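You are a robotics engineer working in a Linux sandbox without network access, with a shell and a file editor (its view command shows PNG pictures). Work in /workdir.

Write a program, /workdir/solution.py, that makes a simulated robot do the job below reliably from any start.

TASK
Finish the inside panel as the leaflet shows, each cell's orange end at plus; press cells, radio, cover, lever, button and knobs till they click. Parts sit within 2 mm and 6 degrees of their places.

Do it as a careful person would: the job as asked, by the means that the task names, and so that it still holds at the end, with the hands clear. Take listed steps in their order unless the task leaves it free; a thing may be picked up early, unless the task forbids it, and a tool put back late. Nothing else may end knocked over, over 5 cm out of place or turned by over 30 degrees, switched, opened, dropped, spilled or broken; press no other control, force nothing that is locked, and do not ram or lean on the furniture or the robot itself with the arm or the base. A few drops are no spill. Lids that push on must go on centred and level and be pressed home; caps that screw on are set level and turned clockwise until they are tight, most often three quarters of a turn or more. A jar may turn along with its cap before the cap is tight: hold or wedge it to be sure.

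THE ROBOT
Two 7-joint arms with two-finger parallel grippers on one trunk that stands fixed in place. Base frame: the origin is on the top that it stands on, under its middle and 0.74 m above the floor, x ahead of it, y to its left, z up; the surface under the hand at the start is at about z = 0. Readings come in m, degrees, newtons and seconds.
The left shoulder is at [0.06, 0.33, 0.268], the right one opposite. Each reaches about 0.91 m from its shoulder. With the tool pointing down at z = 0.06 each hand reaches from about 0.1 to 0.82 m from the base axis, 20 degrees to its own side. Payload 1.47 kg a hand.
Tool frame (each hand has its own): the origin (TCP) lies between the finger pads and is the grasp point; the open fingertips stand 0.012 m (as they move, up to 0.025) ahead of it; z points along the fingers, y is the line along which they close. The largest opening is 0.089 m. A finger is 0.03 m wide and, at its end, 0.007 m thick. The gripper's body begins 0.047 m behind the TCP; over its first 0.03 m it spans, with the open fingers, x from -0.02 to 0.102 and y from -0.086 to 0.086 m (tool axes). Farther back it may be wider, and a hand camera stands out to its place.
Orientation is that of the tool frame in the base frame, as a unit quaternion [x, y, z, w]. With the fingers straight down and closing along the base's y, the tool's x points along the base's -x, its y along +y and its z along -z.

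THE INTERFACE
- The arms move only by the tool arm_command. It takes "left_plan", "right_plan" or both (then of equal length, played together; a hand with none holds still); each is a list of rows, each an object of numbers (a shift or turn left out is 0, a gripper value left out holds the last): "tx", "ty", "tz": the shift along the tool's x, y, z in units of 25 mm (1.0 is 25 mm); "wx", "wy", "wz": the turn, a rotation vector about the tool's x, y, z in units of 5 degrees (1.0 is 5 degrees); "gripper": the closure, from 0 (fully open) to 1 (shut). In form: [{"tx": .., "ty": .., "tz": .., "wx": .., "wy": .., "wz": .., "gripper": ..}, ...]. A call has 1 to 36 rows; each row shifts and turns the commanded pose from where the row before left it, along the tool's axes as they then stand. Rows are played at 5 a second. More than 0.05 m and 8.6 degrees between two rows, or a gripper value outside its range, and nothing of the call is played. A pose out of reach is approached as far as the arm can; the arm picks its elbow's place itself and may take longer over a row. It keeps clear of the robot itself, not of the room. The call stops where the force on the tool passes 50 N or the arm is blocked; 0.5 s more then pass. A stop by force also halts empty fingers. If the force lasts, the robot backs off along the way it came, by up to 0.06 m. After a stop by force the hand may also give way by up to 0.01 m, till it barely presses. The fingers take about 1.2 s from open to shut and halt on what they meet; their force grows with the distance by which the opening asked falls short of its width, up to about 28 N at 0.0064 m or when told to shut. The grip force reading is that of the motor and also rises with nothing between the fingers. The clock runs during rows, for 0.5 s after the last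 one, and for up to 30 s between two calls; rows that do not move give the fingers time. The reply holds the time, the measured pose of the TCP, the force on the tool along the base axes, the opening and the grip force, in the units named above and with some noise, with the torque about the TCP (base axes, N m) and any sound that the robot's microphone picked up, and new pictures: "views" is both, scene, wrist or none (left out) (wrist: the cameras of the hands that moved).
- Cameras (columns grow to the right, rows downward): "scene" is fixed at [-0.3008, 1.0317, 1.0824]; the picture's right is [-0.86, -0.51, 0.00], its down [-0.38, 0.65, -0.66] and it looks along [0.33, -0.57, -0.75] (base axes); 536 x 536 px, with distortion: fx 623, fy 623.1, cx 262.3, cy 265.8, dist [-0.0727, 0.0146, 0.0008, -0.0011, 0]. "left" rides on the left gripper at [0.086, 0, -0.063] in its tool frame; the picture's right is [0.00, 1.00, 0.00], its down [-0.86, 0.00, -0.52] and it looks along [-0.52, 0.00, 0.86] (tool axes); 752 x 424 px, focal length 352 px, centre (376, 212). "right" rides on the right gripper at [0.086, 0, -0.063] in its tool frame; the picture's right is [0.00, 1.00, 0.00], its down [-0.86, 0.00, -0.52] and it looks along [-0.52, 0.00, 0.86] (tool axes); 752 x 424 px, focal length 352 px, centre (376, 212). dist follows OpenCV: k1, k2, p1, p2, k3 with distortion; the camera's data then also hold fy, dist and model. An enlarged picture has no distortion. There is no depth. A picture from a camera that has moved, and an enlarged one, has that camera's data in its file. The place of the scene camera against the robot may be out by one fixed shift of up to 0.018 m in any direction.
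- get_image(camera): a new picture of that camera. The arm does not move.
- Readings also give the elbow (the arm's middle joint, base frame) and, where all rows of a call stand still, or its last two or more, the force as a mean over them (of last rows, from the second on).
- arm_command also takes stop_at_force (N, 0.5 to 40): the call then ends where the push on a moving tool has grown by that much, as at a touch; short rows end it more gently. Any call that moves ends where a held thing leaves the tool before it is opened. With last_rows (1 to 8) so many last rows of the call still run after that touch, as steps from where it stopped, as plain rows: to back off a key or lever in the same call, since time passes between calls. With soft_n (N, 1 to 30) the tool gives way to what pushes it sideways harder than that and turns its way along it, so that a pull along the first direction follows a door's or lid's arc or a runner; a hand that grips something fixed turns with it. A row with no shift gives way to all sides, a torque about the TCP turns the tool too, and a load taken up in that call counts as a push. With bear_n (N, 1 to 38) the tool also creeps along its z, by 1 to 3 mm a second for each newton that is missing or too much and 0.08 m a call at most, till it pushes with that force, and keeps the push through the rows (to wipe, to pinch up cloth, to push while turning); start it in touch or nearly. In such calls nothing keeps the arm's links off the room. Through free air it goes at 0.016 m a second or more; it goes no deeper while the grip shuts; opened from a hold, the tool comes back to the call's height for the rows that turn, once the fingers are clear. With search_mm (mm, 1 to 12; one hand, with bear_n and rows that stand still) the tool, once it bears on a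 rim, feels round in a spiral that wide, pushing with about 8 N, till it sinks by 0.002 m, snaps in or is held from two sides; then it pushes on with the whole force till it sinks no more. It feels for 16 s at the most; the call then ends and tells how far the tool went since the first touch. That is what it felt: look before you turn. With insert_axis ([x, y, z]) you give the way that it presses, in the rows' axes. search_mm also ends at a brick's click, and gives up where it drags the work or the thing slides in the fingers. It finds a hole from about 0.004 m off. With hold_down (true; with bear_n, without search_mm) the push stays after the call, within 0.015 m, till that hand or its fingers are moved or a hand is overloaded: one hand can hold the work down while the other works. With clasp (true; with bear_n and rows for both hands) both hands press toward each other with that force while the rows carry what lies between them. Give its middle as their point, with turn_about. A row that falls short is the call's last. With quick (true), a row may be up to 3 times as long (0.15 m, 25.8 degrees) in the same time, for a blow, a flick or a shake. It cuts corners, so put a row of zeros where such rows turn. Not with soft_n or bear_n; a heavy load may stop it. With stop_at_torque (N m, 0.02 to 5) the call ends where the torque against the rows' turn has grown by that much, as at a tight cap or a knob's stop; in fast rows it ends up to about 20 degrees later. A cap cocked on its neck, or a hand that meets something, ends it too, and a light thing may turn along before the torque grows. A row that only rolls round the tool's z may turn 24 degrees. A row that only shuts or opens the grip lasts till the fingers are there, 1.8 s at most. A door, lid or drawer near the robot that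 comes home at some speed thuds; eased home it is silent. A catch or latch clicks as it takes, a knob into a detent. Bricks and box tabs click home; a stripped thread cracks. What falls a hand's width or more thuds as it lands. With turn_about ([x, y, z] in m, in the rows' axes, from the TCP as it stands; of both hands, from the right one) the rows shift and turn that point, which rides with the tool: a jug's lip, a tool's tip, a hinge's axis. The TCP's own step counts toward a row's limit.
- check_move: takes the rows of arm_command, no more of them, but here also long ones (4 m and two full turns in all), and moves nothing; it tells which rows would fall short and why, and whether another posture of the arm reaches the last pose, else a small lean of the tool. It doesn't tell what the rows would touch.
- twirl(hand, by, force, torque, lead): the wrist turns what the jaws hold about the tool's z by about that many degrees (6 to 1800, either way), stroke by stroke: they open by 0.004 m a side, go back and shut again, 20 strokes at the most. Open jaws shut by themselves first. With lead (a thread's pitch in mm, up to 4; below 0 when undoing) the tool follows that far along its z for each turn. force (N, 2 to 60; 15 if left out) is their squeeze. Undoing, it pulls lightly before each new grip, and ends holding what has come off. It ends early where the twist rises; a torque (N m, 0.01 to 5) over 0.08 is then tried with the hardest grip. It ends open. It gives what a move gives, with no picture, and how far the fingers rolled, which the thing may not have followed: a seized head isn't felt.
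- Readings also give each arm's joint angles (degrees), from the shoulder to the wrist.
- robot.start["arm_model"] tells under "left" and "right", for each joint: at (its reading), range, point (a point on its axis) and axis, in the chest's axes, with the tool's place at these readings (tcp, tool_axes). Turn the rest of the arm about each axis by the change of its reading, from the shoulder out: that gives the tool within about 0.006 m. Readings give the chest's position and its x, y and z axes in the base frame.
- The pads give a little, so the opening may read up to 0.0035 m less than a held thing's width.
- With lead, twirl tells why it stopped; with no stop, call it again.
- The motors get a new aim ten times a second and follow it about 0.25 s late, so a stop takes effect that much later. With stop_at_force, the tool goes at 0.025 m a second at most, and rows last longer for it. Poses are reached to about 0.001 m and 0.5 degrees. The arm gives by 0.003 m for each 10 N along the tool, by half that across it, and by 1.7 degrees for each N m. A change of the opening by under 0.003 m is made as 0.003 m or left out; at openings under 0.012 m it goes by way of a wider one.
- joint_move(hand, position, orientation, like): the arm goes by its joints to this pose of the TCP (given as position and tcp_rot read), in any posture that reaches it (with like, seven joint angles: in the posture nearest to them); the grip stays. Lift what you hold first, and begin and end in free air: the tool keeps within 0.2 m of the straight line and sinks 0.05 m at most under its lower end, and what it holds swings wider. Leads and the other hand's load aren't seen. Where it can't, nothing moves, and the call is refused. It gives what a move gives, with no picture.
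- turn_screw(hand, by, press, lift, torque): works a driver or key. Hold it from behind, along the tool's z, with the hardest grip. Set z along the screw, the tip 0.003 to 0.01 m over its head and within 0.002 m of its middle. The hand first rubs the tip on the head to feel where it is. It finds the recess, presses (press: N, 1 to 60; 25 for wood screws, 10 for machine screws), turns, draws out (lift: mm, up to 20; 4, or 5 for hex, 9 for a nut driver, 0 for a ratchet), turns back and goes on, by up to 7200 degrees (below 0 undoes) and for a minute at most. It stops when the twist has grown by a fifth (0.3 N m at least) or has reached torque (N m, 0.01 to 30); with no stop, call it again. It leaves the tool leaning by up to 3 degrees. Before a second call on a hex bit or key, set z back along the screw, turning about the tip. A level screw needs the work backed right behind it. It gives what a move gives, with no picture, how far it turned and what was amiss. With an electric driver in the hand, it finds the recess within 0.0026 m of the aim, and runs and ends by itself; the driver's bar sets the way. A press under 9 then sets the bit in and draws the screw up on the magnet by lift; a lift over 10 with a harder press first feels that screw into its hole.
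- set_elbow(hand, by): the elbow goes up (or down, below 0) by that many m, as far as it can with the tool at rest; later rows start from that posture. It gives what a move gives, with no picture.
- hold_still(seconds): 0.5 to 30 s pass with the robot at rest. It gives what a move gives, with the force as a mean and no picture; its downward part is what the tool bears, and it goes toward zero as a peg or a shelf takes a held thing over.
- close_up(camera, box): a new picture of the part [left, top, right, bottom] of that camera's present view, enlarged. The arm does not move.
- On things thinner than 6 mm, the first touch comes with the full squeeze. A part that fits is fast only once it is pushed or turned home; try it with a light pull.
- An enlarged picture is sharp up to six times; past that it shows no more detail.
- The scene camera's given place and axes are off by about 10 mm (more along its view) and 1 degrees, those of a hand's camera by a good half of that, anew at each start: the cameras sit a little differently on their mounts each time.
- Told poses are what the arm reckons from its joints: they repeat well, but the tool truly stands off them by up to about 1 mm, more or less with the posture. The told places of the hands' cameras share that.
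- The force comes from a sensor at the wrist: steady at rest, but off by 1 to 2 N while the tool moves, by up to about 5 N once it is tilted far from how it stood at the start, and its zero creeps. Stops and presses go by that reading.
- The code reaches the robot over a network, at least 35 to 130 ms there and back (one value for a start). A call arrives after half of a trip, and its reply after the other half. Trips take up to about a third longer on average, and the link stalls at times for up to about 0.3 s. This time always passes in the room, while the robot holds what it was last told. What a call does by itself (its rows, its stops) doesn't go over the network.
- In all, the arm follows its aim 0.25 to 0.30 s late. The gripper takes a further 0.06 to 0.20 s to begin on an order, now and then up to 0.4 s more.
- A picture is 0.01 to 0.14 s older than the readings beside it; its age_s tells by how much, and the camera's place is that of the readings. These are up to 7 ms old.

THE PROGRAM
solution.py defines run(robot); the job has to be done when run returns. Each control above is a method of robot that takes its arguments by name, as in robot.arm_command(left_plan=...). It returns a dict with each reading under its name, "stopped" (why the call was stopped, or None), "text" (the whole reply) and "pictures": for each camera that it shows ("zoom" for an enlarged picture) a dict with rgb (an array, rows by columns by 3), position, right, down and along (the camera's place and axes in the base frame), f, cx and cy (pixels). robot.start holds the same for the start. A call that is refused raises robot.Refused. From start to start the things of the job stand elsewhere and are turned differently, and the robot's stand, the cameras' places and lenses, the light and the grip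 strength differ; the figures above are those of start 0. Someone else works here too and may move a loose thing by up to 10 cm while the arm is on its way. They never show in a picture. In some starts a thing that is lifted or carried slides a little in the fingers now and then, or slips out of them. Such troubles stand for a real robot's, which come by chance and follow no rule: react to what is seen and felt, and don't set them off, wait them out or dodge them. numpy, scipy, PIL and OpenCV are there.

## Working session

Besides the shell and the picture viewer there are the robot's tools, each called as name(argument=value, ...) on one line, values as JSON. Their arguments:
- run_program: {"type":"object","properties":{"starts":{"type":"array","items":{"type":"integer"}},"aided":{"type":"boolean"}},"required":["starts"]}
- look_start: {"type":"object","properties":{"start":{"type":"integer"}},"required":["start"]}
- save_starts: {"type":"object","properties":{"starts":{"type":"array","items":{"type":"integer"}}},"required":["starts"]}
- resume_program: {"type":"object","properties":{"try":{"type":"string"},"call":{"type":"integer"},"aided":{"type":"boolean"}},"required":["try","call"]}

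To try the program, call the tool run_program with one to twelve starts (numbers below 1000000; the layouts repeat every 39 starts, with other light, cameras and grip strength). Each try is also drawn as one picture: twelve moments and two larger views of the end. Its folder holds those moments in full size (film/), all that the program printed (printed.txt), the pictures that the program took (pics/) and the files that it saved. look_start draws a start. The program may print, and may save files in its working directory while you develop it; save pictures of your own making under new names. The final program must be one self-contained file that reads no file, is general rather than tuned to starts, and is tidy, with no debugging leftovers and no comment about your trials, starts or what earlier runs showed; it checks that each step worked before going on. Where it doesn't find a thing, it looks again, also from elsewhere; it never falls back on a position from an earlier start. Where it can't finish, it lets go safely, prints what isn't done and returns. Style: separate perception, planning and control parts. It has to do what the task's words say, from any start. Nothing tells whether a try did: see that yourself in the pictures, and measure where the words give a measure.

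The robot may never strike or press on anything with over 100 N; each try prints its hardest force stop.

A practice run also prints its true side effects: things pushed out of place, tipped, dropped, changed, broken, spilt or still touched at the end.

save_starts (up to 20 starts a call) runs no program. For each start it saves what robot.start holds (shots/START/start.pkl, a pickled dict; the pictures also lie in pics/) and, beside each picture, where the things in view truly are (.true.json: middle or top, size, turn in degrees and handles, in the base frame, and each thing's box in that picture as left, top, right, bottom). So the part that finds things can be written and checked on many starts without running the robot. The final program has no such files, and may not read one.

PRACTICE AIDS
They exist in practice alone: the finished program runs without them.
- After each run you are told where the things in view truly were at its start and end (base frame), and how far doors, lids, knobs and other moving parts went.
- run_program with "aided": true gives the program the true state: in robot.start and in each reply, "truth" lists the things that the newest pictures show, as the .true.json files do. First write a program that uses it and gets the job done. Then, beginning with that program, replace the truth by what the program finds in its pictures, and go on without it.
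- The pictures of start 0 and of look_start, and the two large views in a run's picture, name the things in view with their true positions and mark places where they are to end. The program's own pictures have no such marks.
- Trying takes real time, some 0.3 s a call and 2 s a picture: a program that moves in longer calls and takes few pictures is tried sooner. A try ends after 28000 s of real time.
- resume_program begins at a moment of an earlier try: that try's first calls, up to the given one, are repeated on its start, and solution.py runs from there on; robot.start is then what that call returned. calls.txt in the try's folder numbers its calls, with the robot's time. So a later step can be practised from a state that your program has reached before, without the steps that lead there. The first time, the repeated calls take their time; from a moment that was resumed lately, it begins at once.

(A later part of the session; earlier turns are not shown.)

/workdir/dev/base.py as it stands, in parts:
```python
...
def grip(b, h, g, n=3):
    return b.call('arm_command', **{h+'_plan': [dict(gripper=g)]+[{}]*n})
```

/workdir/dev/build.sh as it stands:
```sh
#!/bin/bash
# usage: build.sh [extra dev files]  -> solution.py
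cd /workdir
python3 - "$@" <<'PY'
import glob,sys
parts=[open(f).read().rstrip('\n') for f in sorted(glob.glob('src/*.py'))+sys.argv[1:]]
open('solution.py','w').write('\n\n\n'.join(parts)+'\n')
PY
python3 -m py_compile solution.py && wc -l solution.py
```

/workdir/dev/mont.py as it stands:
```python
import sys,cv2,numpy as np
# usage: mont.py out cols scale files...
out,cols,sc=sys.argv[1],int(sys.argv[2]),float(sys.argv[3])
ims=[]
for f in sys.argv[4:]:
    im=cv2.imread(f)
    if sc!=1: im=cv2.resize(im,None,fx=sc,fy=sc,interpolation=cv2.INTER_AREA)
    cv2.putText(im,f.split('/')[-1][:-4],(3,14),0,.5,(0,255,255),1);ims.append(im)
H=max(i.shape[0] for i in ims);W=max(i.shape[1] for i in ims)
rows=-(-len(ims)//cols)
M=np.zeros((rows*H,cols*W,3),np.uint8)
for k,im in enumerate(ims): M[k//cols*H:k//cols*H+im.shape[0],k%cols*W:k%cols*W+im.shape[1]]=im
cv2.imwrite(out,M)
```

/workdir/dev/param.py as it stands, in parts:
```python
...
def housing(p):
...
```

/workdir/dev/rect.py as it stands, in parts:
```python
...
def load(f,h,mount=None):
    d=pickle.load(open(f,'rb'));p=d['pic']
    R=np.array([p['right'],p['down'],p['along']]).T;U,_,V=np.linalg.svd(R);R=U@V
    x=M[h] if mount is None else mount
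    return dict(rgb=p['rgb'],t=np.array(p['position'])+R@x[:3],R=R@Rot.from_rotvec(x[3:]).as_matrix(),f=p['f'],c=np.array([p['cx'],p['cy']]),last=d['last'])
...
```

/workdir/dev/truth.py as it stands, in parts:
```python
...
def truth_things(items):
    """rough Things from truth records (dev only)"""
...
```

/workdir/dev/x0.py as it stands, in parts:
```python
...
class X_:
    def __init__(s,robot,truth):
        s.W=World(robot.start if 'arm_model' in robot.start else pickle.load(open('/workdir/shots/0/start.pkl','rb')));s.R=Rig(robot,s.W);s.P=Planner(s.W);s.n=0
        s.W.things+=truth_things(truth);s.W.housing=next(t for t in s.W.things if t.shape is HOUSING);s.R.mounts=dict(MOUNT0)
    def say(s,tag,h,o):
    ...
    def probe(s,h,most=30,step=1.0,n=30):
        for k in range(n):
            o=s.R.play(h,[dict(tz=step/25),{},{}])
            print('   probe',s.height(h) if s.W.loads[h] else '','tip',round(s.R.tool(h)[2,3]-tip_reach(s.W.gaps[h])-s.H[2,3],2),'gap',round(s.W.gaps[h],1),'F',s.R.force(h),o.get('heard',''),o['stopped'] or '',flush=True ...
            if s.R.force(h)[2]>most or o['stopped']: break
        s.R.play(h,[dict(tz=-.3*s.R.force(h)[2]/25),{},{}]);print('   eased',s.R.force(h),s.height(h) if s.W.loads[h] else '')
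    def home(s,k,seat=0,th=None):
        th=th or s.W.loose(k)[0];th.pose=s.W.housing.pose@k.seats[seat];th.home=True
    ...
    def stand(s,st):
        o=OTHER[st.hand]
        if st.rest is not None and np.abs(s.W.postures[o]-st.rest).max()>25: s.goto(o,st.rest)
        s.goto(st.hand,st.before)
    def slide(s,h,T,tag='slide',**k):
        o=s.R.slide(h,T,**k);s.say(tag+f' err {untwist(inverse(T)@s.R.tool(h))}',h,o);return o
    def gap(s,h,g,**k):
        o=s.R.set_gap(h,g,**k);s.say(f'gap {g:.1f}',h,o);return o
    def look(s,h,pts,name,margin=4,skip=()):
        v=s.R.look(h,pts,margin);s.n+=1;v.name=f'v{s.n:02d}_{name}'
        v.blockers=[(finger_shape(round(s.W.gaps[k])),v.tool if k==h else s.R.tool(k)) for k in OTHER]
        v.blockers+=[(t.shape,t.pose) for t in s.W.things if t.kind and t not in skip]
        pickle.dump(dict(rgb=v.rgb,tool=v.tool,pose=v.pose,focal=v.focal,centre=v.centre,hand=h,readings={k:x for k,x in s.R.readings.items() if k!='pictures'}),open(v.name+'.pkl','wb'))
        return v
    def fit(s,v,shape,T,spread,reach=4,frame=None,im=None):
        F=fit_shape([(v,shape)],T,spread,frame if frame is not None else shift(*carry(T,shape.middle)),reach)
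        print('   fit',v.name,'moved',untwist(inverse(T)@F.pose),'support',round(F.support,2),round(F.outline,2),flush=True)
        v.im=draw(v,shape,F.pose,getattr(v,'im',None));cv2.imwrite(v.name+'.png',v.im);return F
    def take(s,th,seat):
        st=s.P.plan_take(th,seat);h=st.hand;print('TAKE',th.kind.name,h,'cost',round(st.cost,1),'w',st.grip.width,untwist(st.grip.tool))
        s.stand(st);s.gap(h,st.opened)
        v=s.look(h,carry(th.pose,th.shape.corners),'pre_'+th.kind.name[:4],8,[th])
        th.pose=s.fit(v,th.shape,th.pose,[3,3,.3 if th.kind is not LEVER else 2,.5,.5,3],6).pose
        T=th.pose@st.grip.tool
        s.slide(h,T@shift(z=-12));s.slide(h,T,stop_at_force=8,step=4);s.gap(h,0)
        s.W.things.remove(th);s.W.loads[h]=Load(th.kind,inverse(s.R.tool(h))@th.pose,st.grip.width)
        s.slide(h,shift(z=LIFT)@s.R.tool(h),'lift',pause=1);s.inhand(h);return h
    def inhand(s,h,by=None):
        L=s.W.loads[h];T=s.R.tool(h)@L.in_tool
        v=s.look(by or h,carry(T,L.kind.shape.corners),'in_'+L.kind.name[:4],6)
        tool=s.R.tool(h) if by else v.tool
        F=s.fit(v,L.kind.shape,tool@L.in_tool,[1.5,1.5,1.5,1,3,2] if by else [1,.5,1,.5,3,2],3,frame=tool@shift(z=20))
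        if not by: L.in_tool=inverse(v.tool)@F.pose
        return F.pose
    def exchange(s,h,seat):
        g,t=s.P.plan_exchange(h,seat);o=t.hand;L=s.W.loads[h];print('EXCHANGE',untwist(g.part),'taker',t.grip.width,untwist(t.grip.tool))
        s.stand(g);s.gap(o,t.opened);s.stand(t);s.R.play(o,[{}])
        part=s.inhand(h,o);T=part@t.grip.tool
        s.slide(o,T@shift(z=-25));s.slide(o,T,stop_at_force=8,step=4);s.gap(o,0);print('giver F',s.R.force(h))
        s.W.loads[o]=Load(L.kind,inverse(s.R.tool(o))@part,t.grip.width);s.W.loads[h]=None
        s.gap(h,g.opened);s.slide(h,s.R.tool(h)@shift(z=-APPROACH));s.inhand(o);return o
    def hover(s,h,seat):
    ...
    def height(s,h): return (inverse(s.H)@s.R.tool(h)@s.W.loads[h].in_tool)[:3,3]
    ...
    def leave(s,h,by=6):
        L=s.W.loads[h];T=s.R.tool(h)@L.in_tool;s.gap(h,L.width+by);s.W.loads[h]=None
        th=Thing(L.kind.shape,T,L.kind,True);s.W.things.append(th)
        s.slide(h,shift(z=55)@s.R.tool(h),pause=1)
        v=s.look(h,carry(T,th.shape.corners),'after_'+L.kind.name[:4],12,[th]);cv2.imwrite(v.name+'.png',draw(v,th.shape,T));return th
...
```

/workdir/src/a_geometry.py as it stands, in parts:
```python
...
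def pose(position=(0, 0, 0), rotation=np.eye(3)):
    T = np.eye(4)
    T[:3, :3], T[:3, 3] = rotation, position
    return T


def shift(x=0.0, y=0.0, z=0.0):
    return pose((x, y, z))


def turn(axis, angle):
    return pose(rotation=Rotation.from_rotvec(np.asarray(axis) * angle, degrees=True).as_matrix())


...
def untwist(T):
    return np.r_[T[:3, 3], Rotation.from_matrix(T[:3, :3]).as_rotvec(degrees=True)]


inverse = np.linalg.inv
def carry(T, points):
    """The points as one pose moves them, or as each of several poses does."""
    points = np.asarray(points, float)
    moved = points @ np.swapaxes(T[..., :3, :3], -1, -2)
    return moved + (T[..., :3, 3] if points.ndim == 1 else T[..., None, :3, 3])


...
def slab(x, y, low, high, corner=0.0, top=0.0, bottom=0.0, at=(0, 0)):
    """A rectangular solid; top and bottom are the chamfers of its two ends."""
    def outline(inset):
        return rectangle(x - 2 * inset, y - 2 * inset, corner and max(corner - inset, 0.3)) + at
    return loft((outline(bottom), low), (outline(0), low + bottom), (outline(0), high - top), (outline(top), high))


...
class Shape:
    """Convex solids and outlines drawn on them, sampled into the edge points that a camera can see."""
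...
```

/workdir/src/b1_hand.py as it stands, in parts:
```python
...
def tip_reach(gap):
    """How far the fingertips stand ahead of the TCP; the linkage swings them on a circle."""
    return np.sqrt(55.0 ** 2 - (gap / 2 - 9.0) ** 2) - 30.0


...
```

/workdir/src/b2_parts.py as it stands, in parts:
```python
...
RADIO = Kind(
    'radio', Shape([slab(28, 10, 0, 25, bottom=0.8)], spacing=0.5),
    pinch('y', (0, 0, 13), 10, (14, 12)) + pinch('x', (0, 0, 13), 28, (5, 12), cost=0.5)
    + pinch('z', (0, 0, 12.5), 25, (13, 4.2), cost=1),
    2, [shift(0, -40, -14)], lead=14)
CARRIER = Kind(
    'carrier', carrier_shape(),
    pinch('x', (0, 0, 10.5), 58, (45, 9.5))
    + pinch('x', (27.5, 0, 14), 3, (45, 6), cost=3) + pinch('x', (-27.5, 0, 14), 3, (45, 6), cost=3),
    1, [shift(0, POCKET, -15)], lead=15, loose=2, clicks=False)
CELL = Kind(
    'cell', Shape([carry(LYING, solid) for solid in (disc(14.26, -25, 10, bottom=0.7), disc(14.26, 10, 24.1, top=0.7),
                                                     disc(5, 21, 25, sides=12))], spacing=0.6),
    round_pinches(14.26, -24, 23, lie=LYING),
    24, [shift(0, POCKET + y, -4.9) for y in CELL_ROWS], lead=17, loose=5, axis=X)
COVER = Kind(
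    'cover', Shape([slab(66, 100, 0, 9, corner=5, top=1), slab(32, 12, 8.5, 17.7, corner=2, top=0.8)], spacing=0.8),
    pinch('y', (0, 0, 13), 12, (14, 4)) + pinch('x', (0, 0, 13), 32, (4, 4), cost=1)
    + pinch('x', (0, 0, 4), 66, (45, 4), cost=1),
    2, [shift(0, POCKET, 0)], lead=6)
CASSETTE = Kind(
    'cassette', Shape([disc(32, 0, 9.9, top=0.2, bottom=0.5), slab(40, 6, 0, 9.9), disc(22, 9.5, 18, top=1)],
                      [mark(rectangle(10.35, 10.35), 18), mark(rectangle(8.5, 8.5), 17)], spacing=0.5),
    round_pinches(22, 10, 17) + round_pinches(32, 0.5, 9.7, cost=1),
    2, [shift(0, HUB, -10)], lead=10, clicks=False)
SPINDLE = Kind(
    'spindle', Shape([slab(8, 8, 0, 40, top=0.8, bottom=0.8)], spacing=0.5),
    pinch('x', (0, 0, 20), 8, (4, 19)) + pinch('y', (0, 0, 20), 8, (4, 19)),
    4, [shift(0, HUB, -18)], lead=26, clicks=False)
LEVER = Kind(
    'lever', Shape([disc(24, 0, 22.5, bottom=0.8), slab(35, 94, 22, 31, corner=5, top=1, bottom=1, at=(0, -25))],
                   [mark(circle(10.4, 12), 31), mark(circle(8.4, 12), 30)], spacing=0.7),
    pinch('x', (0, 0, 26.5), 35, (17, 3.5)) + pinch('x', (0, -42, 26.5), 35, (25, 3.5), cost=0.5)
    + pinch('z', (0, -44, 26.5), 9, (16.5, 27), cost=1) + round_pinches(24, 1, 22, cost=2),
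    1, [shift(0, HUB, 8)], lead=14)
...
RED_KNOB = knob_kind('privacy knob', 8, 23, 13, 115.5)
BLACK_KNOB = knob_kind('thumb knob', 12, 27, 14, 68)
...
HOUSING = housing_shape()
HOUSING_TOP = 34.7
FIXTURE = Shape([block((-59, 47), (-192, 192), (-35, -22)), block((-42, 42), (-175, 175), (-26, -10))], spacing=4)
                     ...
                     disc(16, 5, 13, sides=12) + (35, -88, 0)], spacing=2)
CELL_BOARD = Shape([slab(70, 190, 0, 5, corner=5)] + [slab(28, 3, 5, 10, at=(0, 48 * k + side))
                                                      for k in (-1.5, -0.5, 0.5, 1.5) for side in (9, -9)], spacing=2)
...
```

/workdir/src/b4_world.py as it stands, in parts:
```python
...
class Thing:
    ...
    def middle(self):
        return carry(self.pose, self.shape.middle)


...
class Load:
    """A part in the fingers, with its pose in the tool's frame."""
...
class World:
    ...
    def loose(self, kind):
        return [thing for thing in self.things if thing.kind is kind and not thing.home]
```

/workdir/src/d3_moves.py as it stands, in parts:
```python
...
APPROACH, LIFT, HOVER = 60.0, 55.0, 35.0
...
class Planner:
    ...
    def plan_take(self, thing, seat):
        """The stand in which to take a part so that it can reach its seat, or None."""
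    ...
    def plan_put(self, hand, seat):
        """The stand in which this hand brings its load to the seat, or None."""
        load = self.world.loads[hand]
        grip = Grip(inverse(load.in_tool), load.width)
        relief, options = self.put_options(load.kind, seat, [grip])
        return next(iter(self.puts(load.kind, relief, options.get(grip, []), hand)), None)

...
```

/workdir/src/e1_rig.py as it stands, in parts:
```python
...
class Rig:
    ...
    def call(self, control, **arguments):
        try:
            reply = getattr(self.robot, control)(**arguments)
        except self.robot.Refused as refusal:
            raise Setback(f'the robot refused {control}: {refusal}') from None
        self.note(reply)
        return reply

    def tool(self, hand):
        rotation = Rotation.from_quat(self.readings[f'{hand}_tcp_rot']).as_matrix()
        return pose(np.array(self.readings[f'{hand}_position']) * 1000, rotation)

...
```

View /workdir/dev/m1.png

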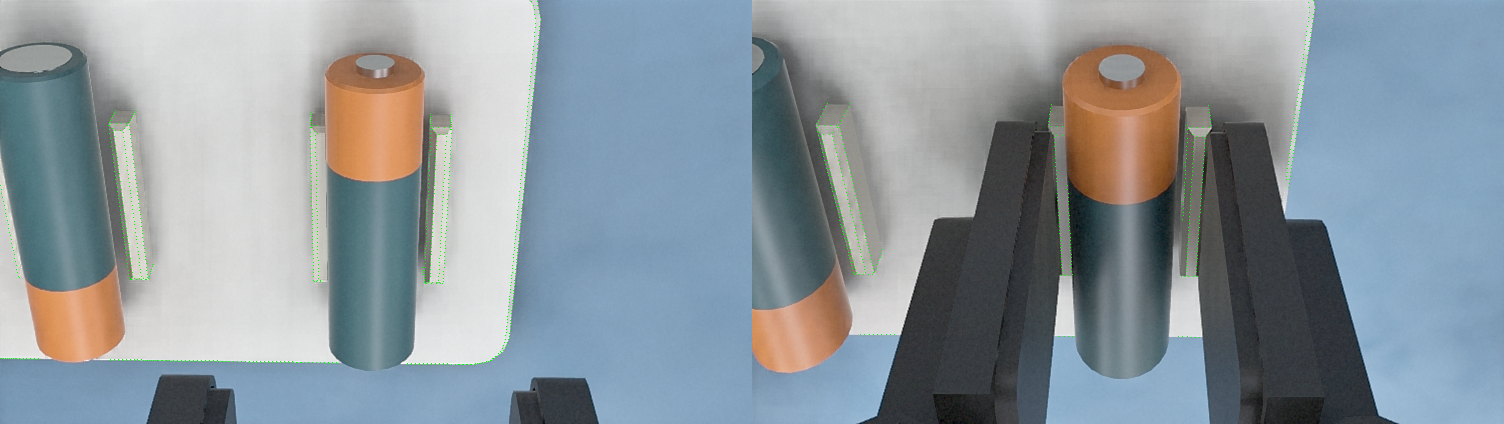

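```bash
cd /workdir; python3 - <<'E'
s=open('src/b2_parts.py').read()
s=s.replace("CELL_BOARD = Shape([slab(70, 190, 0, 5, corner=5)] + [slab(28, 3, 5, 10, at=(0, 48 * k + side))","CELL_BOARD = Shape([slab(70, 190, 0, 5, corner=6, top=0.7)] + [slab(28, 3, 4.8, 10.5, top=0.8, at=(0, 48 * k + side))")
open('src/b2_parts.py','w').write(s)
s=open('dev/x0.py').read()
s=s.replace("s.W.things+=truth_things(truth);","s.W.things+=truth_things(truth)+[Thing(CELL_BOARD,shift(105.6,-74,0)@turn(Z,7))];")
s=s.replace("""stop_at_force=8,step=4);s.gap(h,0)
        s.W.things""","""stop_at_force=8,step=4);s.gap(h,0)
        assert abs(s.W.gaps[h]-st.grip.width)<2.5
        s.W.things""")
open('dev/x0.py','w').write(s)
E
cat > dev/x1.py <<'E'
def run(robot):
    import json
    x=X_(robot,json.load(open('/workdir/shots/0/pics/000_scene.true.json'))['things']);W=x.W
    x.home(RADIO);x.home(CARRIER)
    cells=sorted(W.loose(CELL),key=lambda t:t.middle[1])
    def tip(h): return x.R.tool(h)[2,3]-tip_reach(W.gaps[h])
    def take(th,S,test=False,z=11.0):
        board=W.things.pop(next(k for k,t in enumerate(W.things) if t.shape is CELL_BOARD));st=x.P.plan_take(th,S);W.things.append(board);h=st.hand
        x.stand(st);x.gap(h,20)
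        v=x.look(h,carry(th.pose,th.shape.corners),'pre_cell',12,[th]);th.pose=x.fit(v,th.shape,th.pose,[3,3,.3,.01,.5,3],6).pose
        T=th.pose@st.grip.tool;T[:3,3]=th.pose[:3,3]
        def at(z,g): U=T.copy();U[2,3]=z+tip_reach(g);return U
        x.slide(h,at(22,20),pause=1)
        if test:
            for g in(30,19,15.5):
                x.gap(h,g,pause=2);x.slide(h,at(21,g),pause=1);x.slide(h,at(0,g),stop_at_force=3,step=1);print('TOUCH',W.gaps[h],tip(h));x.slide(h,at(22,g))
            x.gap(h,20)
        x.slide(h,at(z,14.26),step=3,pause=2);print('tip',tip(h))
        v=x.look(h,carry(th.pose,th.shape.corners),'at_cell',12,[th]);th.pose=x.fit(v,th.shape,th.pose,[1,1,1,.01,.5,1],2).pose
        x.gap(h,0,pause=3);assert W.gaps[h]<16
        W.things.remove(th);W.loads[h]=Load(CELL,inverse(x.R.tool(h))@th.pose,14.26)
        x.slide(h,shift(z=LIFT)@x.R.tool(h),'lift',pause=1);x.inhand(h);print(untwist(W.loads[h].in_tool));x.R.call('hold_still',seconds=5);x.inhand(h);print(untwist(W.loads[h].in_tool));return h
    S=W.housing.pose@CELL.seats[1];h=take(cells[0],S,True)
    x.hover(h,S);x.slide(h,shift(z=-7)@x.R.tool(h),stop_at_force=5,step=2);x.probe(h,30,n=20)
    x.leave(h,4)
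    S=W.housing.pose@CELL.seats[2];h=take(cells[1],S)
    x.hover(h,S);x.slide(h,shift(z=-7)@x.R.tool(h),stop_at_force=5,step=2);x.probe(h,3,n=6)
    th=x.leave(h,4);x.gap(h,0)
    T=x.R.tool(h);T[:3,3]=x.part[:3,3]+[0,0,tip_reach(0)+16];x.slide(h,T,step=10)
    x.probe(h,30,n=16);x.slide(h,shift(z=60)@x.R.tool(h));x.gap(h,60)
    v=x.look(h,carry(x.H@CARRIER.seats[0],CARRIER.shape.corners),'cells',8,[th]);x.fit(v,CELL.shape,x.part,[1,1,3,.01,1,1])
E
dev/build.sh dev/truth.py dev/x0.py dev/x1.py
```

```text
1393 solution.py
```

resume_program(try="013_start0", call=56)

```text
start 0: the program ran to its end; ended at 276 s after 108 calls; force stops 0; side effects: none; picture: runs/016_start0/film.png
truly, at the start (base frame, m): cell carrier middle [0.352, 0.03, 0.011], turned -75.0 degrees; return spring cassette middle [0.327, 0.156, 0.009], turned 177.0 degrees; lever spindle middle [0.092, 0.589, 0.025], turned -96.0 degrees; radio module middle [0.373, 0.336, 0.005], turned 11.0 degrees; alkaline cell middle [0.097, -0.002, 0.012], turned -83.0 degrees; alkaline cell middle [0.103, -0.05, 0.012], turned 97.0 degrees; alkaline cell middle [0.109, -0.097, 0.012], turned 97.0 degrees; alkaline cell middle [0.114, -0.145, 0.012], turned -83.0 degrees; cell cover middle [0.474, -0.198, 0.009], turned 94.0 degrees; paddle lever middle [0.371, 0.569, 0.01], turned 160.0 degrees; lever button middle [0.025, 0.247, 0.007], turned 122.0 degrees; thumb turn knob middle [0.341, 0.437, 0.013], turned -135.0 degrees; privacy turn knob middle [0.299, 0.25, 0.013], turned 165.0 degrees; inside panel leaflet middle [0.547, 0.148, 0.133], turned -95.0 degrees; inside panel housing middle [0.22, 0.2, 0.022], turned -90.0 degrees; lever parts board middle [0.118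, 0.511, 0.013], turned -96.0 degrees
truly, at the end (base frame, m): cell carrier middle [0.221, 0.091, 0.031], turned -90.0 degrees; return spring cassette middle [0.327, 0.156, 0.009], turned 177.0 degrees; lever spindle middle [0.092, 0.589, 0.025], turned -96.0 degrees; radio module middle [0.221, 0.16, 0.033], turned -90.0 degrees; alkaline cell middle [0.103, -0.049, 0.012], turned 97.0 degrees; alkaline cell middle [0.221, 0.08, 0.03], turned -90.0 degrees; alkaline cell middle [0.221, 0.102, 0.031], turned -89.0 degrees; cell cover middle [0.474, -0.198, 0.009], turned 94.0 degrees; paddle lever middle [0.371, 0.569, 0.01], turned 160.0 degrees; lever button middle [0.025, 0.247, 0.007], turned 122.0 degrees; thumb turn knob middle [0.341, 0.437, 0.013], turned -135.0 degrees; privacy turn knob middle [0.299, 0.25, 0.013], turned 165.0 degrees; inside panel housing middle [0.22, 0.2, 0.022], turned -90.0 degrees; cell board middle [0.106, -0.074, 0.005], turned -83.0 degrees; inside panel leaflet middle [0.547, 0.148, 0.133], turned -95.0 degrees
ide err [0.16 0.63 0.67 0.13 0.05 0.04] l p [220.3  78.6  83.6] gap 14.0 F [-0.2  0.2  0. ]  
   fit v11_hover_cell moved [ 0.01 -0.01  0.01 -0.02 -0.01  0.01] support 0.76 0.81
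   fit v11_hover_cell moved [ 0.97  0.09  0.52  0.14  0.14 -0.09] support 0.74 0.79
[233.9] slide err [-0.16 -0.32  0.19 -0.03  0.2  -0.06] l p [220.8  79.6  73.3] gap 14.0 F [-0.2  0.2  0. ]  
[235.0] slide err [-0.06 -0.42  0.29 -0.37 -0.26 -0.06] l p [220.9  79.7  73.2] gap 14.0 F [-0.1 -0.1  0.1]  
[236.4] slide err [ 0.09  0.2  -1.1   0.11 -0.   -0.  ] l p [221.   79.5  67.3] gap 14.0 F [-0.7 -0.2  0.3]  
   probe [   0.1  -120.8     7.82] tip 6.02 gap 14.0 F [-0.5 -0.2  0.3]  
   probe [  -0.19 -120.81    6.82] tip 5.02 gap 14.0 F [-0.3 -0.2  0.2]  
   probe [   0.01 -120.51    5.62] tip 3.82 gap 14.0 F [-0.4 -0.4  0.1]  
   probe [   0.11 -120.51    4.42] tip 2.62 gap 14.0 F [-0.6  0.   0.1]  
   probe [   0.01 -120.66    3.42] tip 1.62 gap 14.0 F [-0.5 -0.2  0. ]  
   probe [   0.01 -120.66    3.42] tip 1.62 gap 14.0 F [-0.6 -0.3 -0.2]  
   eased [-0.6 -0.3  0. ] [   0.12 -120.56    2.22]
[246.9] gap 18.3 l p [221.2  79.6  60.6] gap 18.0 F [-0.3 -0.1  0.3]  
[248.3] slide err [-0.2  0.4 -0.5  0.  -0.  -0. ] l p [221.   79.2 116.1] gap 18.0 F [-0.4 -0.2  0.6]  
[249.8] gap 0.0 l p [221.   79.4 115.8] gap 0.0 F [-0.4 -0.1  0.6]  
[251.5] slide err [ 0.33 -0.25 -0.32  0.    0.    0.  ] l p [221.1  79.6  70.6] gap 0.0 F [-0.6  0.1  0.3]  
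   probe  tip 10.12 gap 0.0 F [-0.5 -0.1  0.5]  
   probe  tip 9.22 gap 0.0 F [-0.3 -0.1  0.5]  
   probe  tip 8.52 gap 0.0 F [ 0.  -0.4  0.7]  
   probe  tip 8.02 gap 0.0 F [-0.6 -0.5  1.8]  
   probe  tip 7.32 gap 0.0 F [-0.7 -0.3  2.6]  
   probe  tip 6.82 gap 0.0 F [-1.3  0.1  4.9]  
   probe  tip 6.42 gap 0.0 F [-0.8 -0.4  5.8]  
   probe  tip 5.72 gap 0.0 F [-0.8  0.1  7.1]  
   probe  tip 5.52 gap 0.0 F [-0.7  0.   6.7]  
   probe  tip 3.12 gap 0.0 F [-0.7  0.4  5.4]  
   probe  tip 1.92 gap 0.0 F [-0.5  0.4  5.1] snap 
   probe  tip 1.62 gap 0.0 F [-1.8 -0.2  6.3]  
   probe  tip 1.52 gap 0.0 F [-3.1  1.5 10.3]  
   probe  tip 1.52 gap 0.0 F [-2.8  1.2  9.7]  
   probe  tip 1.42 gap 0.0 F [-3.1  3.3 14.4]  
   probe  tip 1.22 gap 0.0 F [-4.7  3.4 15.8]  
   eased [-1.1  0.   5.2] 
[274.4] slide err [-0.79 -1.11  2.    0.12 -0.11  0.11] l p [220.1  79.2 119. ] gap 0.0 F [-0.3  0.1 -0.2]  
[276.3] gap 60.0 l p [220.2  79.1 118.9] gap 59.6 F [-0.1  0.  -0.1]  
   fit v13_cells moved [-0.06  0.48  1.14  0.   -0.3   0.24] support 0.77 0.76
```

```bash
cd /workdir; head -70 runs/016_start0/printed.txt | cut -c1-200; ls runs/016_start0/*.png; python3 dev/mont.py dev/m1.png 2 1 runs/016_start0/v02*.png runs/016_start0/v04*.png runs/016_start0/v05*.png runs/016_start0/v06*.png runs/016_start0/v12*.png runs/016_start0/v13*.png
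```

```text
[126.2] gap 20.0 l p [ 114. -145.   92.] gap 20.0 F [-0.3  0.   0.2]  
   fit v01_pre_cell moved [ 0.13  0.22  0.21 -0.   -0.   -0.09] support 0.82 0.84
[128.3] slide err [-0.02  0.14  0.69 -0.14  0.45  0.26] l p [ 114.1 -144.9   46.3] gap 20.0 F [-0.1 -0.2  0.3]  
[129.8] gap 30.0 l p [ 114.  -144.9   46.3] gap 30.0 F [ 0.  -0.2  0.2]  
[130.8] slide err [-0.03  0.24 -0.63  0.14 -0.34 -0.2 ] l p [ 114.1 -145.    46.3] gap 30.0 F [-0.2 -0.5  0.6]  
[135.3] slide err [-0.19  0.72 -5.43 -0.34 -0.02  0.26] l p [ 114.  -145.5   30.1] gap 30.0 F [-0.2  0.   0.7] stopped in row the force on the tool ch 
TOUCH 30.0 5.42825226865342
[136.2] slide err [-0.34 -1.41  0.77  0.22  0.24 -0.2 ] l p [ 113.6 -143.4   45.9] gap 30.0 F [-0.2 -0.1 -0.1]  
[137.6] gap 19.0 l p [ 113.6 -143.8   46.1] gap 18.8 F [-0.1 -0.2  0.1]  
[138.7] slide err [ 0.25  0.37 -0.    0.22  0.24 -0.2 ] l p [ 114.4 -145.1   46. ] gap 18.8 F [-0.2 -0.2  0.1]  
[142.2] slide err [  0.17   0.26 -10.2    0.02  -0.35   0.26] l p [ 114.3 -145.    35.2] gap 18.8 F [-0.2 -0.1  0.6] stopped in row the force on the tool ch 
TOUCH 18.8 10.201454564688717
[143.0] slide err [ 0.09 -0.76  0.6  -0.14  0.45 -0.2 ] l p [ 114.1 -144.    46.4] gap 18.8 F [-0.6  0.   0.3]  
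[144.3] gap 15.5 l p [ 114.1 -144.3   46.6] gap 16.0 F [-0.6 -0.1  0.5]  
[145.3] slide err [ 0.28  0.17 -0.01  0.01 -0.23  0.26] l p [ 114.4 -144.9   46. ] gap 16.0 F [-0.2  0.   0.1]  
[148.7] slide err [ -0.14   0.32 -10.41   0.01  -0.23   0.26] l p [ 114.  -145.1   35.4] gap 16.0 F [-0.6  0.2  0.9] stopped in row the force on the tool ch 
TOUCH 16.0 10.409091660529917
[149.6] slide err [-0.89 -0.17  0.19 -0.01  0.22 -0.2 ] l p [ 113.2 -144.7   46.8] gap 16.0 F [-0.7  0.1  0.2]  
[150.7] gap 20.0 l p [ 114.4 -144.8   46.8] gap 20.0 F [ 0.  -0.1  0.1]  
[152.5] slide err [-0.28 -0.2  -0.43 -0.21 -0.25 -0.2 ] l p [ 113.8 -144.6   36.4] gap 20.0 F [-0.2  0.2  0.1]  
tip 11.409091660529917
   fit v02_at_cell moved [ 0.31 -0.07  0.03 -0.   -0.01  0.05] support 0.79 0.81
[154.7] gap 0.0 l p [ 113.9 -144.7   36.5] gap 14.0 F [-0.2  0.3  0.1]  
[156.2] lift err [-0.19  0.68  0.2   0.   -0.   -0.  ] l p [ 113.8 -145.4   91.3] gap 14.0 F [-0.3  0.1  0. ]  
   fit v03_in_cell moved [ 0.02  0.05 -0.05  0.03  0.02  0.16] support 0.79 0.86
[   0.62    0.02   24.31 -179.75    0.02    0.36]
   fit v04_in_cell moved [-0.   -0.   -0.01  0.03  0.   -0.03] support 0.79 0.85
[   0.62    0.02   24.32 -179.72   -0.02    0.36]
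[166.0] slide err [-0.28 -0.71 -0.58  0.05  0.12  0.35] l p [219.2 101.6  85.7] gap 14.0 F [-0.2 -0.3  0. ]  
   fit v05_hover_cell moved [ 0.12 -0.04  0.1  -0.01 -0.17 -0.15] support 0.76 0.81
   fit v05_hover_cell moved [ 0.95  0.57  0.81  0.08  0.11 -0.07] support 0.7 0.48
[168.1] slide err [ 0.71  0.67  0.5  -0.27  0.05 -0.14] l p [221.  100.8  74.2] gap 14.0 F [-0.3  0.1  0.3]  
[169.1] slide err [ 0.2  -0.23 -0.6   0.07 -0.29 -0.14] l p [220.5 101.7  75.3] gap 14.0 F [-0.2  0.1  0.2]  
[170.6] slide err [-0.09 -0.1   0.4   0.    0.    0.  ] l p [220.4 101.8  67.9] gap 14.0 F [-0.2  0.   0.3]  
   probe [  0.06 -98.97   7.19] tip 6.33 gap 14.0 F [-0.2  0.2  0.4]  
   probe [  0.06 -98.87   6.09] tip 5.23 gap 14.0 F [0.  0.1 0.4]  
   probe [  0.16 -98.97   4.89] tip 4.03 gap 14.0 F [0.  0.  0.1]  
   probe [  0.26 -98.97   4.99] tip 4.13 gap 14.0 F [0.1 0.  0.1]  
   probe [ -0.03 -98.97   3.99] tip 3.13 gap 13.6 F [-0.1  0.   0.3]  
   probe [  0.07 -99.07   2.89] tip 2.03 gap 13.6 F [ 0.  -0.2  0.2]  
   probe [  0.17 -99.08   1.79] tip 0.93 gap 13.6 F [-0.2 -0.1  0.2]  
   probe [ -0.43 -99.18   0.49] tip -0.37 gap 14.0 F [-0.7  0.   0. ]  
   probe [ -0.42 -99.28  -0.91] tip -1.77 gap 14.0 F [-0.3 -0.2 -0.1]  
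   probe [ -0.72 -99.28  -2.01] tip -2.87 gap 14.0 F [-0.2 -0.1  0.2]  
   probe [ -0.72 -99.28  -2.01] tip -2.87 gap 14.0 F [-0.1  0.1  0.2]  
   probe [ -0.67 -99.38  -2.11] tip -2.97 gap 14.0 F [-0.2  0.1  2.6]  
   probe [ -0.22 -99.48  -2.71] tip -3.57 gap 14.0 F [-0.8  1.1  4.6]  
   probe [ -0.17 -99.63  -2.9 ] tip -3.77 gap 14.0 F [-1.2  0.4  6.9]  
   probe [ -0.12 -99.83  -3.1 ] tip -3.97 gap 14.0 F [-2.2  1.2 10.2]  
   probe [ -0.12 -99.93  -3.2 ] tip -4.07 gap 14.0 F [-1.9  1.3 10.3]  
   probe [ -0.12 -99.93  -6.  ] tip -6.87 gap 14.0 F [-0.9  0.2  5.3] snap 
   probe [ -0.22 -99.93  -6.  ] tip -6.87 gap 14.0 F [-1.6  1.1  7.9]  
   probe [  -0.17 -100.03   -6.1 ] tip -6.97 gap 14.0 F [-2.6  2.1 10.8]  
   probe [  -0.17 -100.03   -6.1 ] tip -6.97 gap 14.0 F [-3.6  3.1 13.8]  
   eased [ 0.3 -0.9  2.8] [ -0.22 -99.93  -6.1 ]
[198.8] gap 18.3 l p [219.8 101.3  53.4] gap 18.0 F [ 0.1 -0.9  3.2]  
[200.3] slide err [ 0.01 -0.01  1.   -0.    0.    0.  ] l p [219.8 101.3 107.4] gap 18.0 F [-0.2  0.3  0.3]  
[209.1] gap 20.0 l p [109.6 -96.8  91.7] gap 20.8 F [-0.2  0.1  0.3]  
   fit v07_pre_cell moved [ 0.92 -0.12  0.23 -0.01 -0.07  0.05] support 0.79 0.82
[211.2] slide err [ 0.45  0.25 -0.11 -0.11 -0.08  0.05] l p [107.6 -96.8  47.1] gap 20.8 F [ 0.  -0.4  0.4]  
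[213.0] slide err [ 0.15 -0.59  0.67  0.01 -0.07  0.05] l p [108.  -97.6  35.3] gap 20.8 F [-0.2  0.   0. ]  
tip 10.317821069004545
   fit v08_at_cell moved [-0.02  0.22 -0.48  0.    0.01  0.  ] support 0.82 0.85
[215.4] gap 0.0 l p [108.  -97.5  35.1] gap 14.0 F [-0.2 -0.3 -0.1]  
[216.9] lift err [-0.48 -0.16 -0.8   0.    0.    0.  ] l p [108.5 -97.6  90.9] gap 14.0 F [-0.2  0.  -0.1]  
   fit v09_in_cell moved [ 0.01  0.24 -0.13 -0.04  0.04 -0.08] support 0.78 0.86
[ -0.15   0.03  23.48 179.95   0.04  -0.03]
   fit v10_in_cell moved [ 0.03  0.01  0.01 -0.05 -0.03 -0.01] support 0.79 0.86
[ -0.12   0.02  23.47 179.91   0.06  -0.08]
[231.9] slide err [0.16 0.63 0.67 0.13 0.05 0.04] l p [220.3  78.6  83.6] gap 14.0 F [-0.2  0.2  0. ]  
runs/016_start0/film.png
runs/016_start0/v01_pre_cell.png
runs/016_start0/v02_at_cell.png
runs/016_start0/v03_in_cell.png
runs/016_start0/v04_in_cell.png
runs/016_start0/v05_hover_cell.png
runs/016_start0/v06_after_cell.png
runs/016_start0/v07_pre_cell.png
runs/016_start0/v08_at_cell.png
runs/016_start0/v09_in_cell.png
runs/016_start0/v10_in_cell.png
runs/016_start0/v11_hover_cell.png
runs/016_start0/v12_after_cell.png
runs/016_start0/v13_cells.png
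```

View /workdir/dev/m1.png

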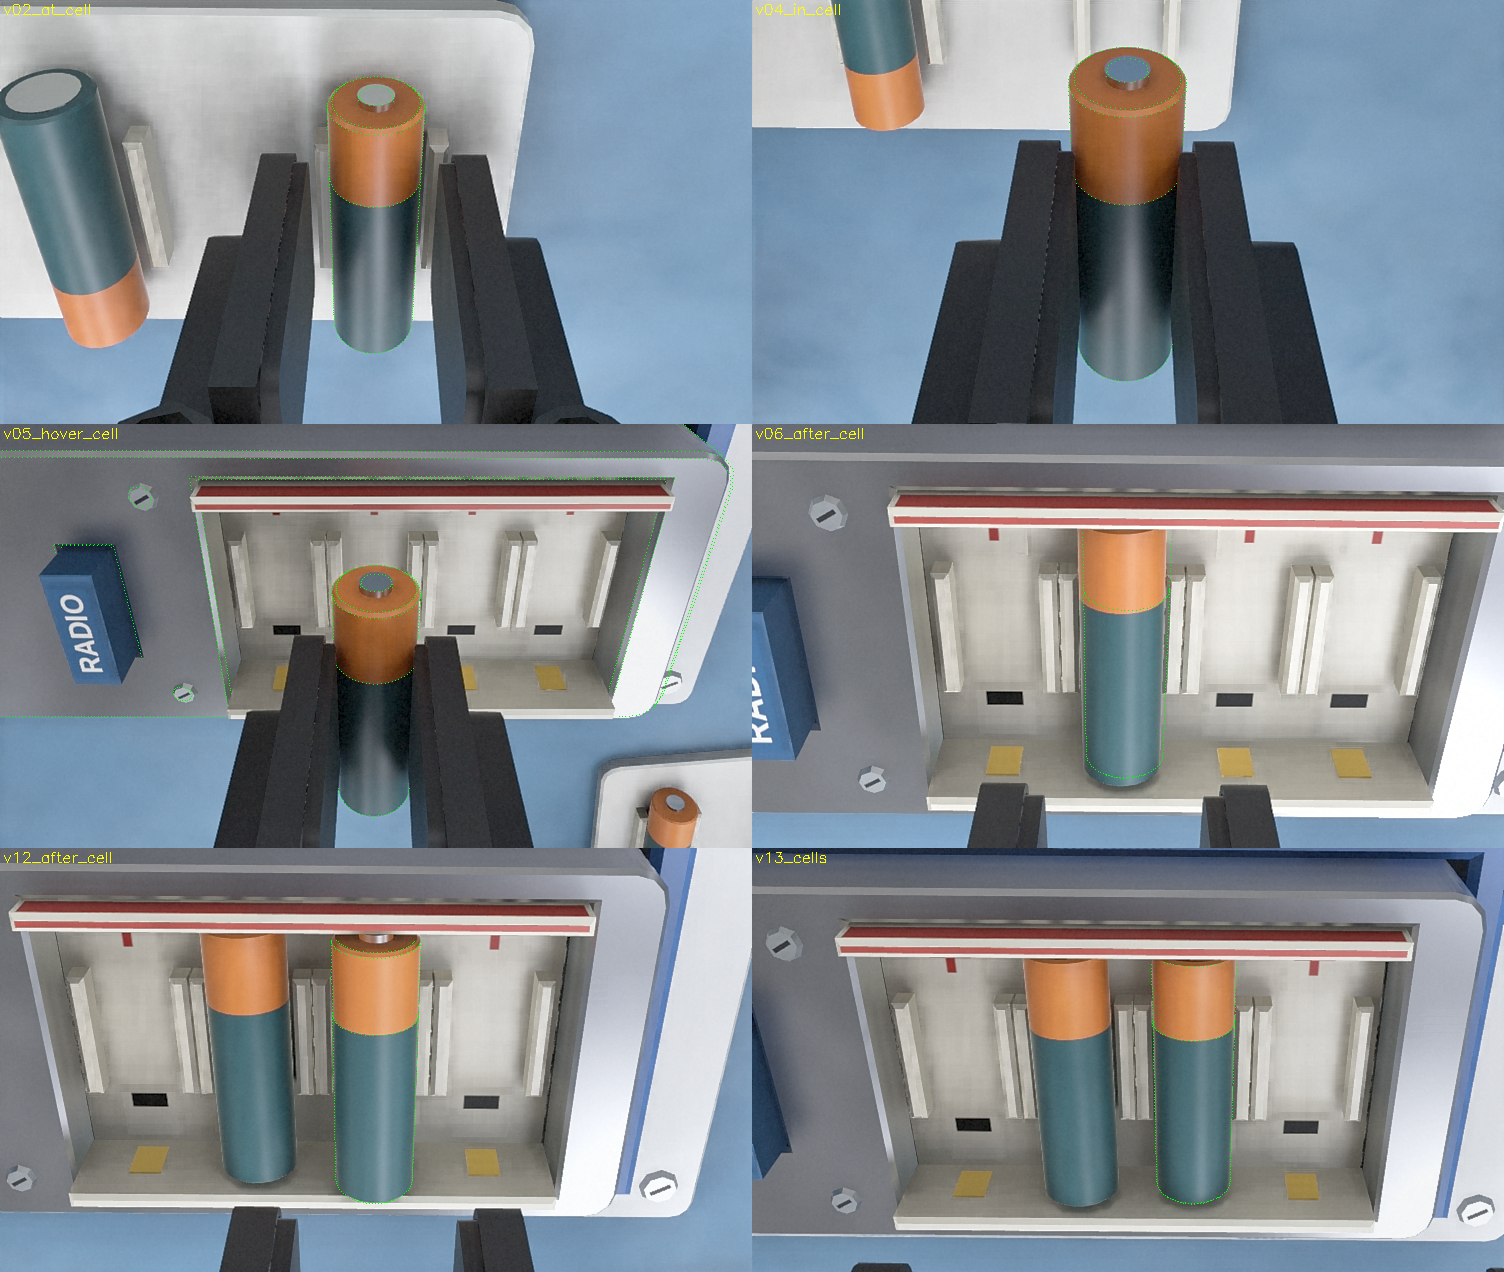

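```bash
cd /workdir
sed -i 's/^HOUSING_TOP = 34.7/HOUSING_TOP = 35.0/' src/b2_parts.py
cat > dev/x1.py <<'E'
def run(robot):
    import json,traceback
    x=X_(robot,json.load(open('/workdir/shots/0/pics/000_scene.true.json'))['things']);W=x.W
    x.home(RADIO);x.home(CARRIER)
    cells=sorted(W.loose(CELL),key=lambda t:t.middle[1]);x.home(CELL,1,cells[0]);x.home(CELL,2,cells[1])
    def do(k,most,skip):
        S=W.housing.pose@k.seats[0];h=x.take(W.loose(k)[0],S)
        while not x.P.plan_put(h,S): h=x.exchange(h,S)
        x.hover(h,S)
        x.slide(h,shift(z=-skip)@x.R.tool(h),stop_at_force=3,step=1.5);print('first contact',x.height(h));x.probe(h,most,n=24,step=1.2);x.leave(h)
    for k,most,skip in((COVER,35,25),(CASSETTE,12,25),(SPINDLE,12,50),(LEVER,35,30),(RED_KNOB,35,25),(BLACK_KNOB,35,25)):
        do(k,most,skip)
E
dev/build.sh dev/truth.py dev/x0.py dev/x1.py
```

```text
1374 solution.py
```

resume_program(try="016_start0", call=164)

```text
start 0: the program crashed; ended at 512 s after 152 calls; force stops 0; side effects: inside knob is still touched; picture: runs/017_start0/film.png
truly, at the start (base frame, m): cell carrier middle [0.352, 0.03, 0.011], turned -75.0 degrees; return spring cassette middle [0.327, 0.156, 0.009], turned 177.0 degrees; lever spindle middle [0.092, 0.589, 0.025], turned -96.0 degrees; radio module middle [0.373, 0.336, 0.005], turned 11.0 degrees; alkaline cell middle [0.097, -0.002, 0.012], turned -83.0 degrees; alkaline cell middle [0.103, -0.05, 0.012], turned 97.0 degrees; alkaline cell middle [0.109, -0.097, 0.012], turned 97.0 degrees; alkaline cell middle [0.114, -0.145, 0.012], turned -83.0 degrees; cell cover middle [0.474, -0.198, 0.009], turned 94.0 degrees; paddle lever middle [0.371, 0.569, 0.01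], turned 160.0 degrees; lever button middle [0.025, 0.247, 0.007], turned 122.0 degrees; thumb turn knob middle [0.341, 0.437, 0.013], turned -135.0 degrees; privacy turn knob middle [0.299, 0.25, 0.013], turned 165.0 degrees; inside panel leaflet middle [0.547, 0.148, 0.133], turned -95.0 degrees; inside panel housing middle [0.22, 0.2, 0.022], turned -90.0 degrees; lever parts board middle [0.118, 0.511, 0.013], turned -96.0 degrees
truly, at the end (base frame, m): return spring cassette middle [0.221, 0.212, 0.034], turned 90.0 degrees; lever spindle middle [0.221, 0.212, 0.04], turned 180.0 degrees; radio module middle [0.22, 0.16, 0.033], turned -90.0 degrees; alkaline cell middle [0.097, -0.002, 0.012], turned -83.0 degrees; alkaline cell middle [0.103, -0.049, 0.012], turned 97.0 degrees; cell cover middle [0.22, 0.09, 0.044], turned 90.0 degrees; paddle lever middle [0.22, 0.186, 0.059], turned -90.0 degrees; lever button middle [0.025, 0.247, 0.007], turned 122.0 degrees; thumb turn knob middle [0.341, 0.437, 0.013], turned -135.0 degrees; privacy turn knob middle [0.265, 0.3, 0.098], turned 103.0 degrees; inside panel housing middle [0.22, 0.2, 0.022], turned -90.0 degrees; lever parts board middle [0.118, 0.51, 0.013], turned -96.0 degrees; inside panel leaflet middle [0.547, 0.148, 0.133], turned -95.0 degrees; cell board middle [0.106, -0.074, 0.005], turned -83.0 degrees
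0.23  0.    0.    0.  ] l p [220.1 211.5 118.5] gap 40.8 F [-0.2 -0.2  0.3]  
TAKE privacy knob right cost 6.3 w 8.2 [ -0.     0.    38.58   0.   180.     0.  ]
[501.1] gap 22.2 r p [299.  250.2  98.7] gap 21.6 F [-0.2  0.5  0.2]  
   fit v17_pre_priv moved [ 0.48  0.44  0.32  0.1  -0.64 -0.68] support 0.68 0.76
[502.8] slide err [ 0.16  0.19 -0.11  0.09 -0.09  0.01] r p [299.6 250.1  51. ] gap 21.6 F [-0.4  0.5 -0.7]  
[504.2] slide err [ 0.04  0.03 -0.31  0.09 -0.09  0.01] r p [299.4 249.9  39.2] gap 21.6 F [-0.1  1.   0. ]  
[505.5] gap 0.0 r p [299.3 249.7  39. ] gap 7.6 F [ 0.1  0.9 -0.5]  
[507.0] lift err [-0.12 -0.07  0.2  -0.   -0.   -0.  ] r p [299.2 249.6  93.8] gap 7.6 F [-0.5  0.8 -0.5]  
   fit v18_in_priv moved [-0.77 -0.18  0.61 -0.12 -0.66 -0.32] support 0.71 0.83
Traceback (most recent call last):
  File "solution.py", line 1374, in run
    do(k,most,skip)
    ~~^^^^^^^^^^^^^
  File "solution.py", line 1371, in do
    x.hover(h,S)
    ~~~~~~~^^^^^
  File "solution.py", line 1340, in hover
    st=s.P.plan_put(h,seat);L=s.W.loads[h];k=L.kind;s.stand(st)
                                                    ~~~~~~~^^^^
  File "solution.py", line 1300, in stand
    s.goto(st.hand,st.before)
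    ~~~~~~^^^^^^^^^^^^^^^^^^^
  File "solution.py", line 1295, in goto
    o=s.R.swing(h,w)
  File "solution.py", line 1218, in swing
    return reply if reply['stopped'] else self.swing(hand, posture, halvings - 1)
                                          ~~~~~~~~~~^^^^^^^^^^^^^^^^^^^^^^^^^^^^^
  File "solution.py", line 1217, in swing
    reply = self.swing(hand, (self.world.postures[hand] + posture) / 2, halvings - 1)
  File "solution.py", line 1212, in swing
    return self.call('joint_move', hand=hand, position=(tool[:3, 3] / 1000).tolist(), like=posture.tolist(),
           ~~~~~~~~~^^^^^^^^^^^^^^^^^^^^^^^^^^^^^^^^^^^^^^^^^^^^^^^^^^^^^^^^^^^^^^^^^^^^^^^^^^^^^^^^^^^^^^^^
  File "solution.py", line 1175, in call
    raise Setback(f'the robot refused {control}: {refusal}') from None
<run_path>.Setback: the robot refused joint_move: it found no way there; nothing moved
```

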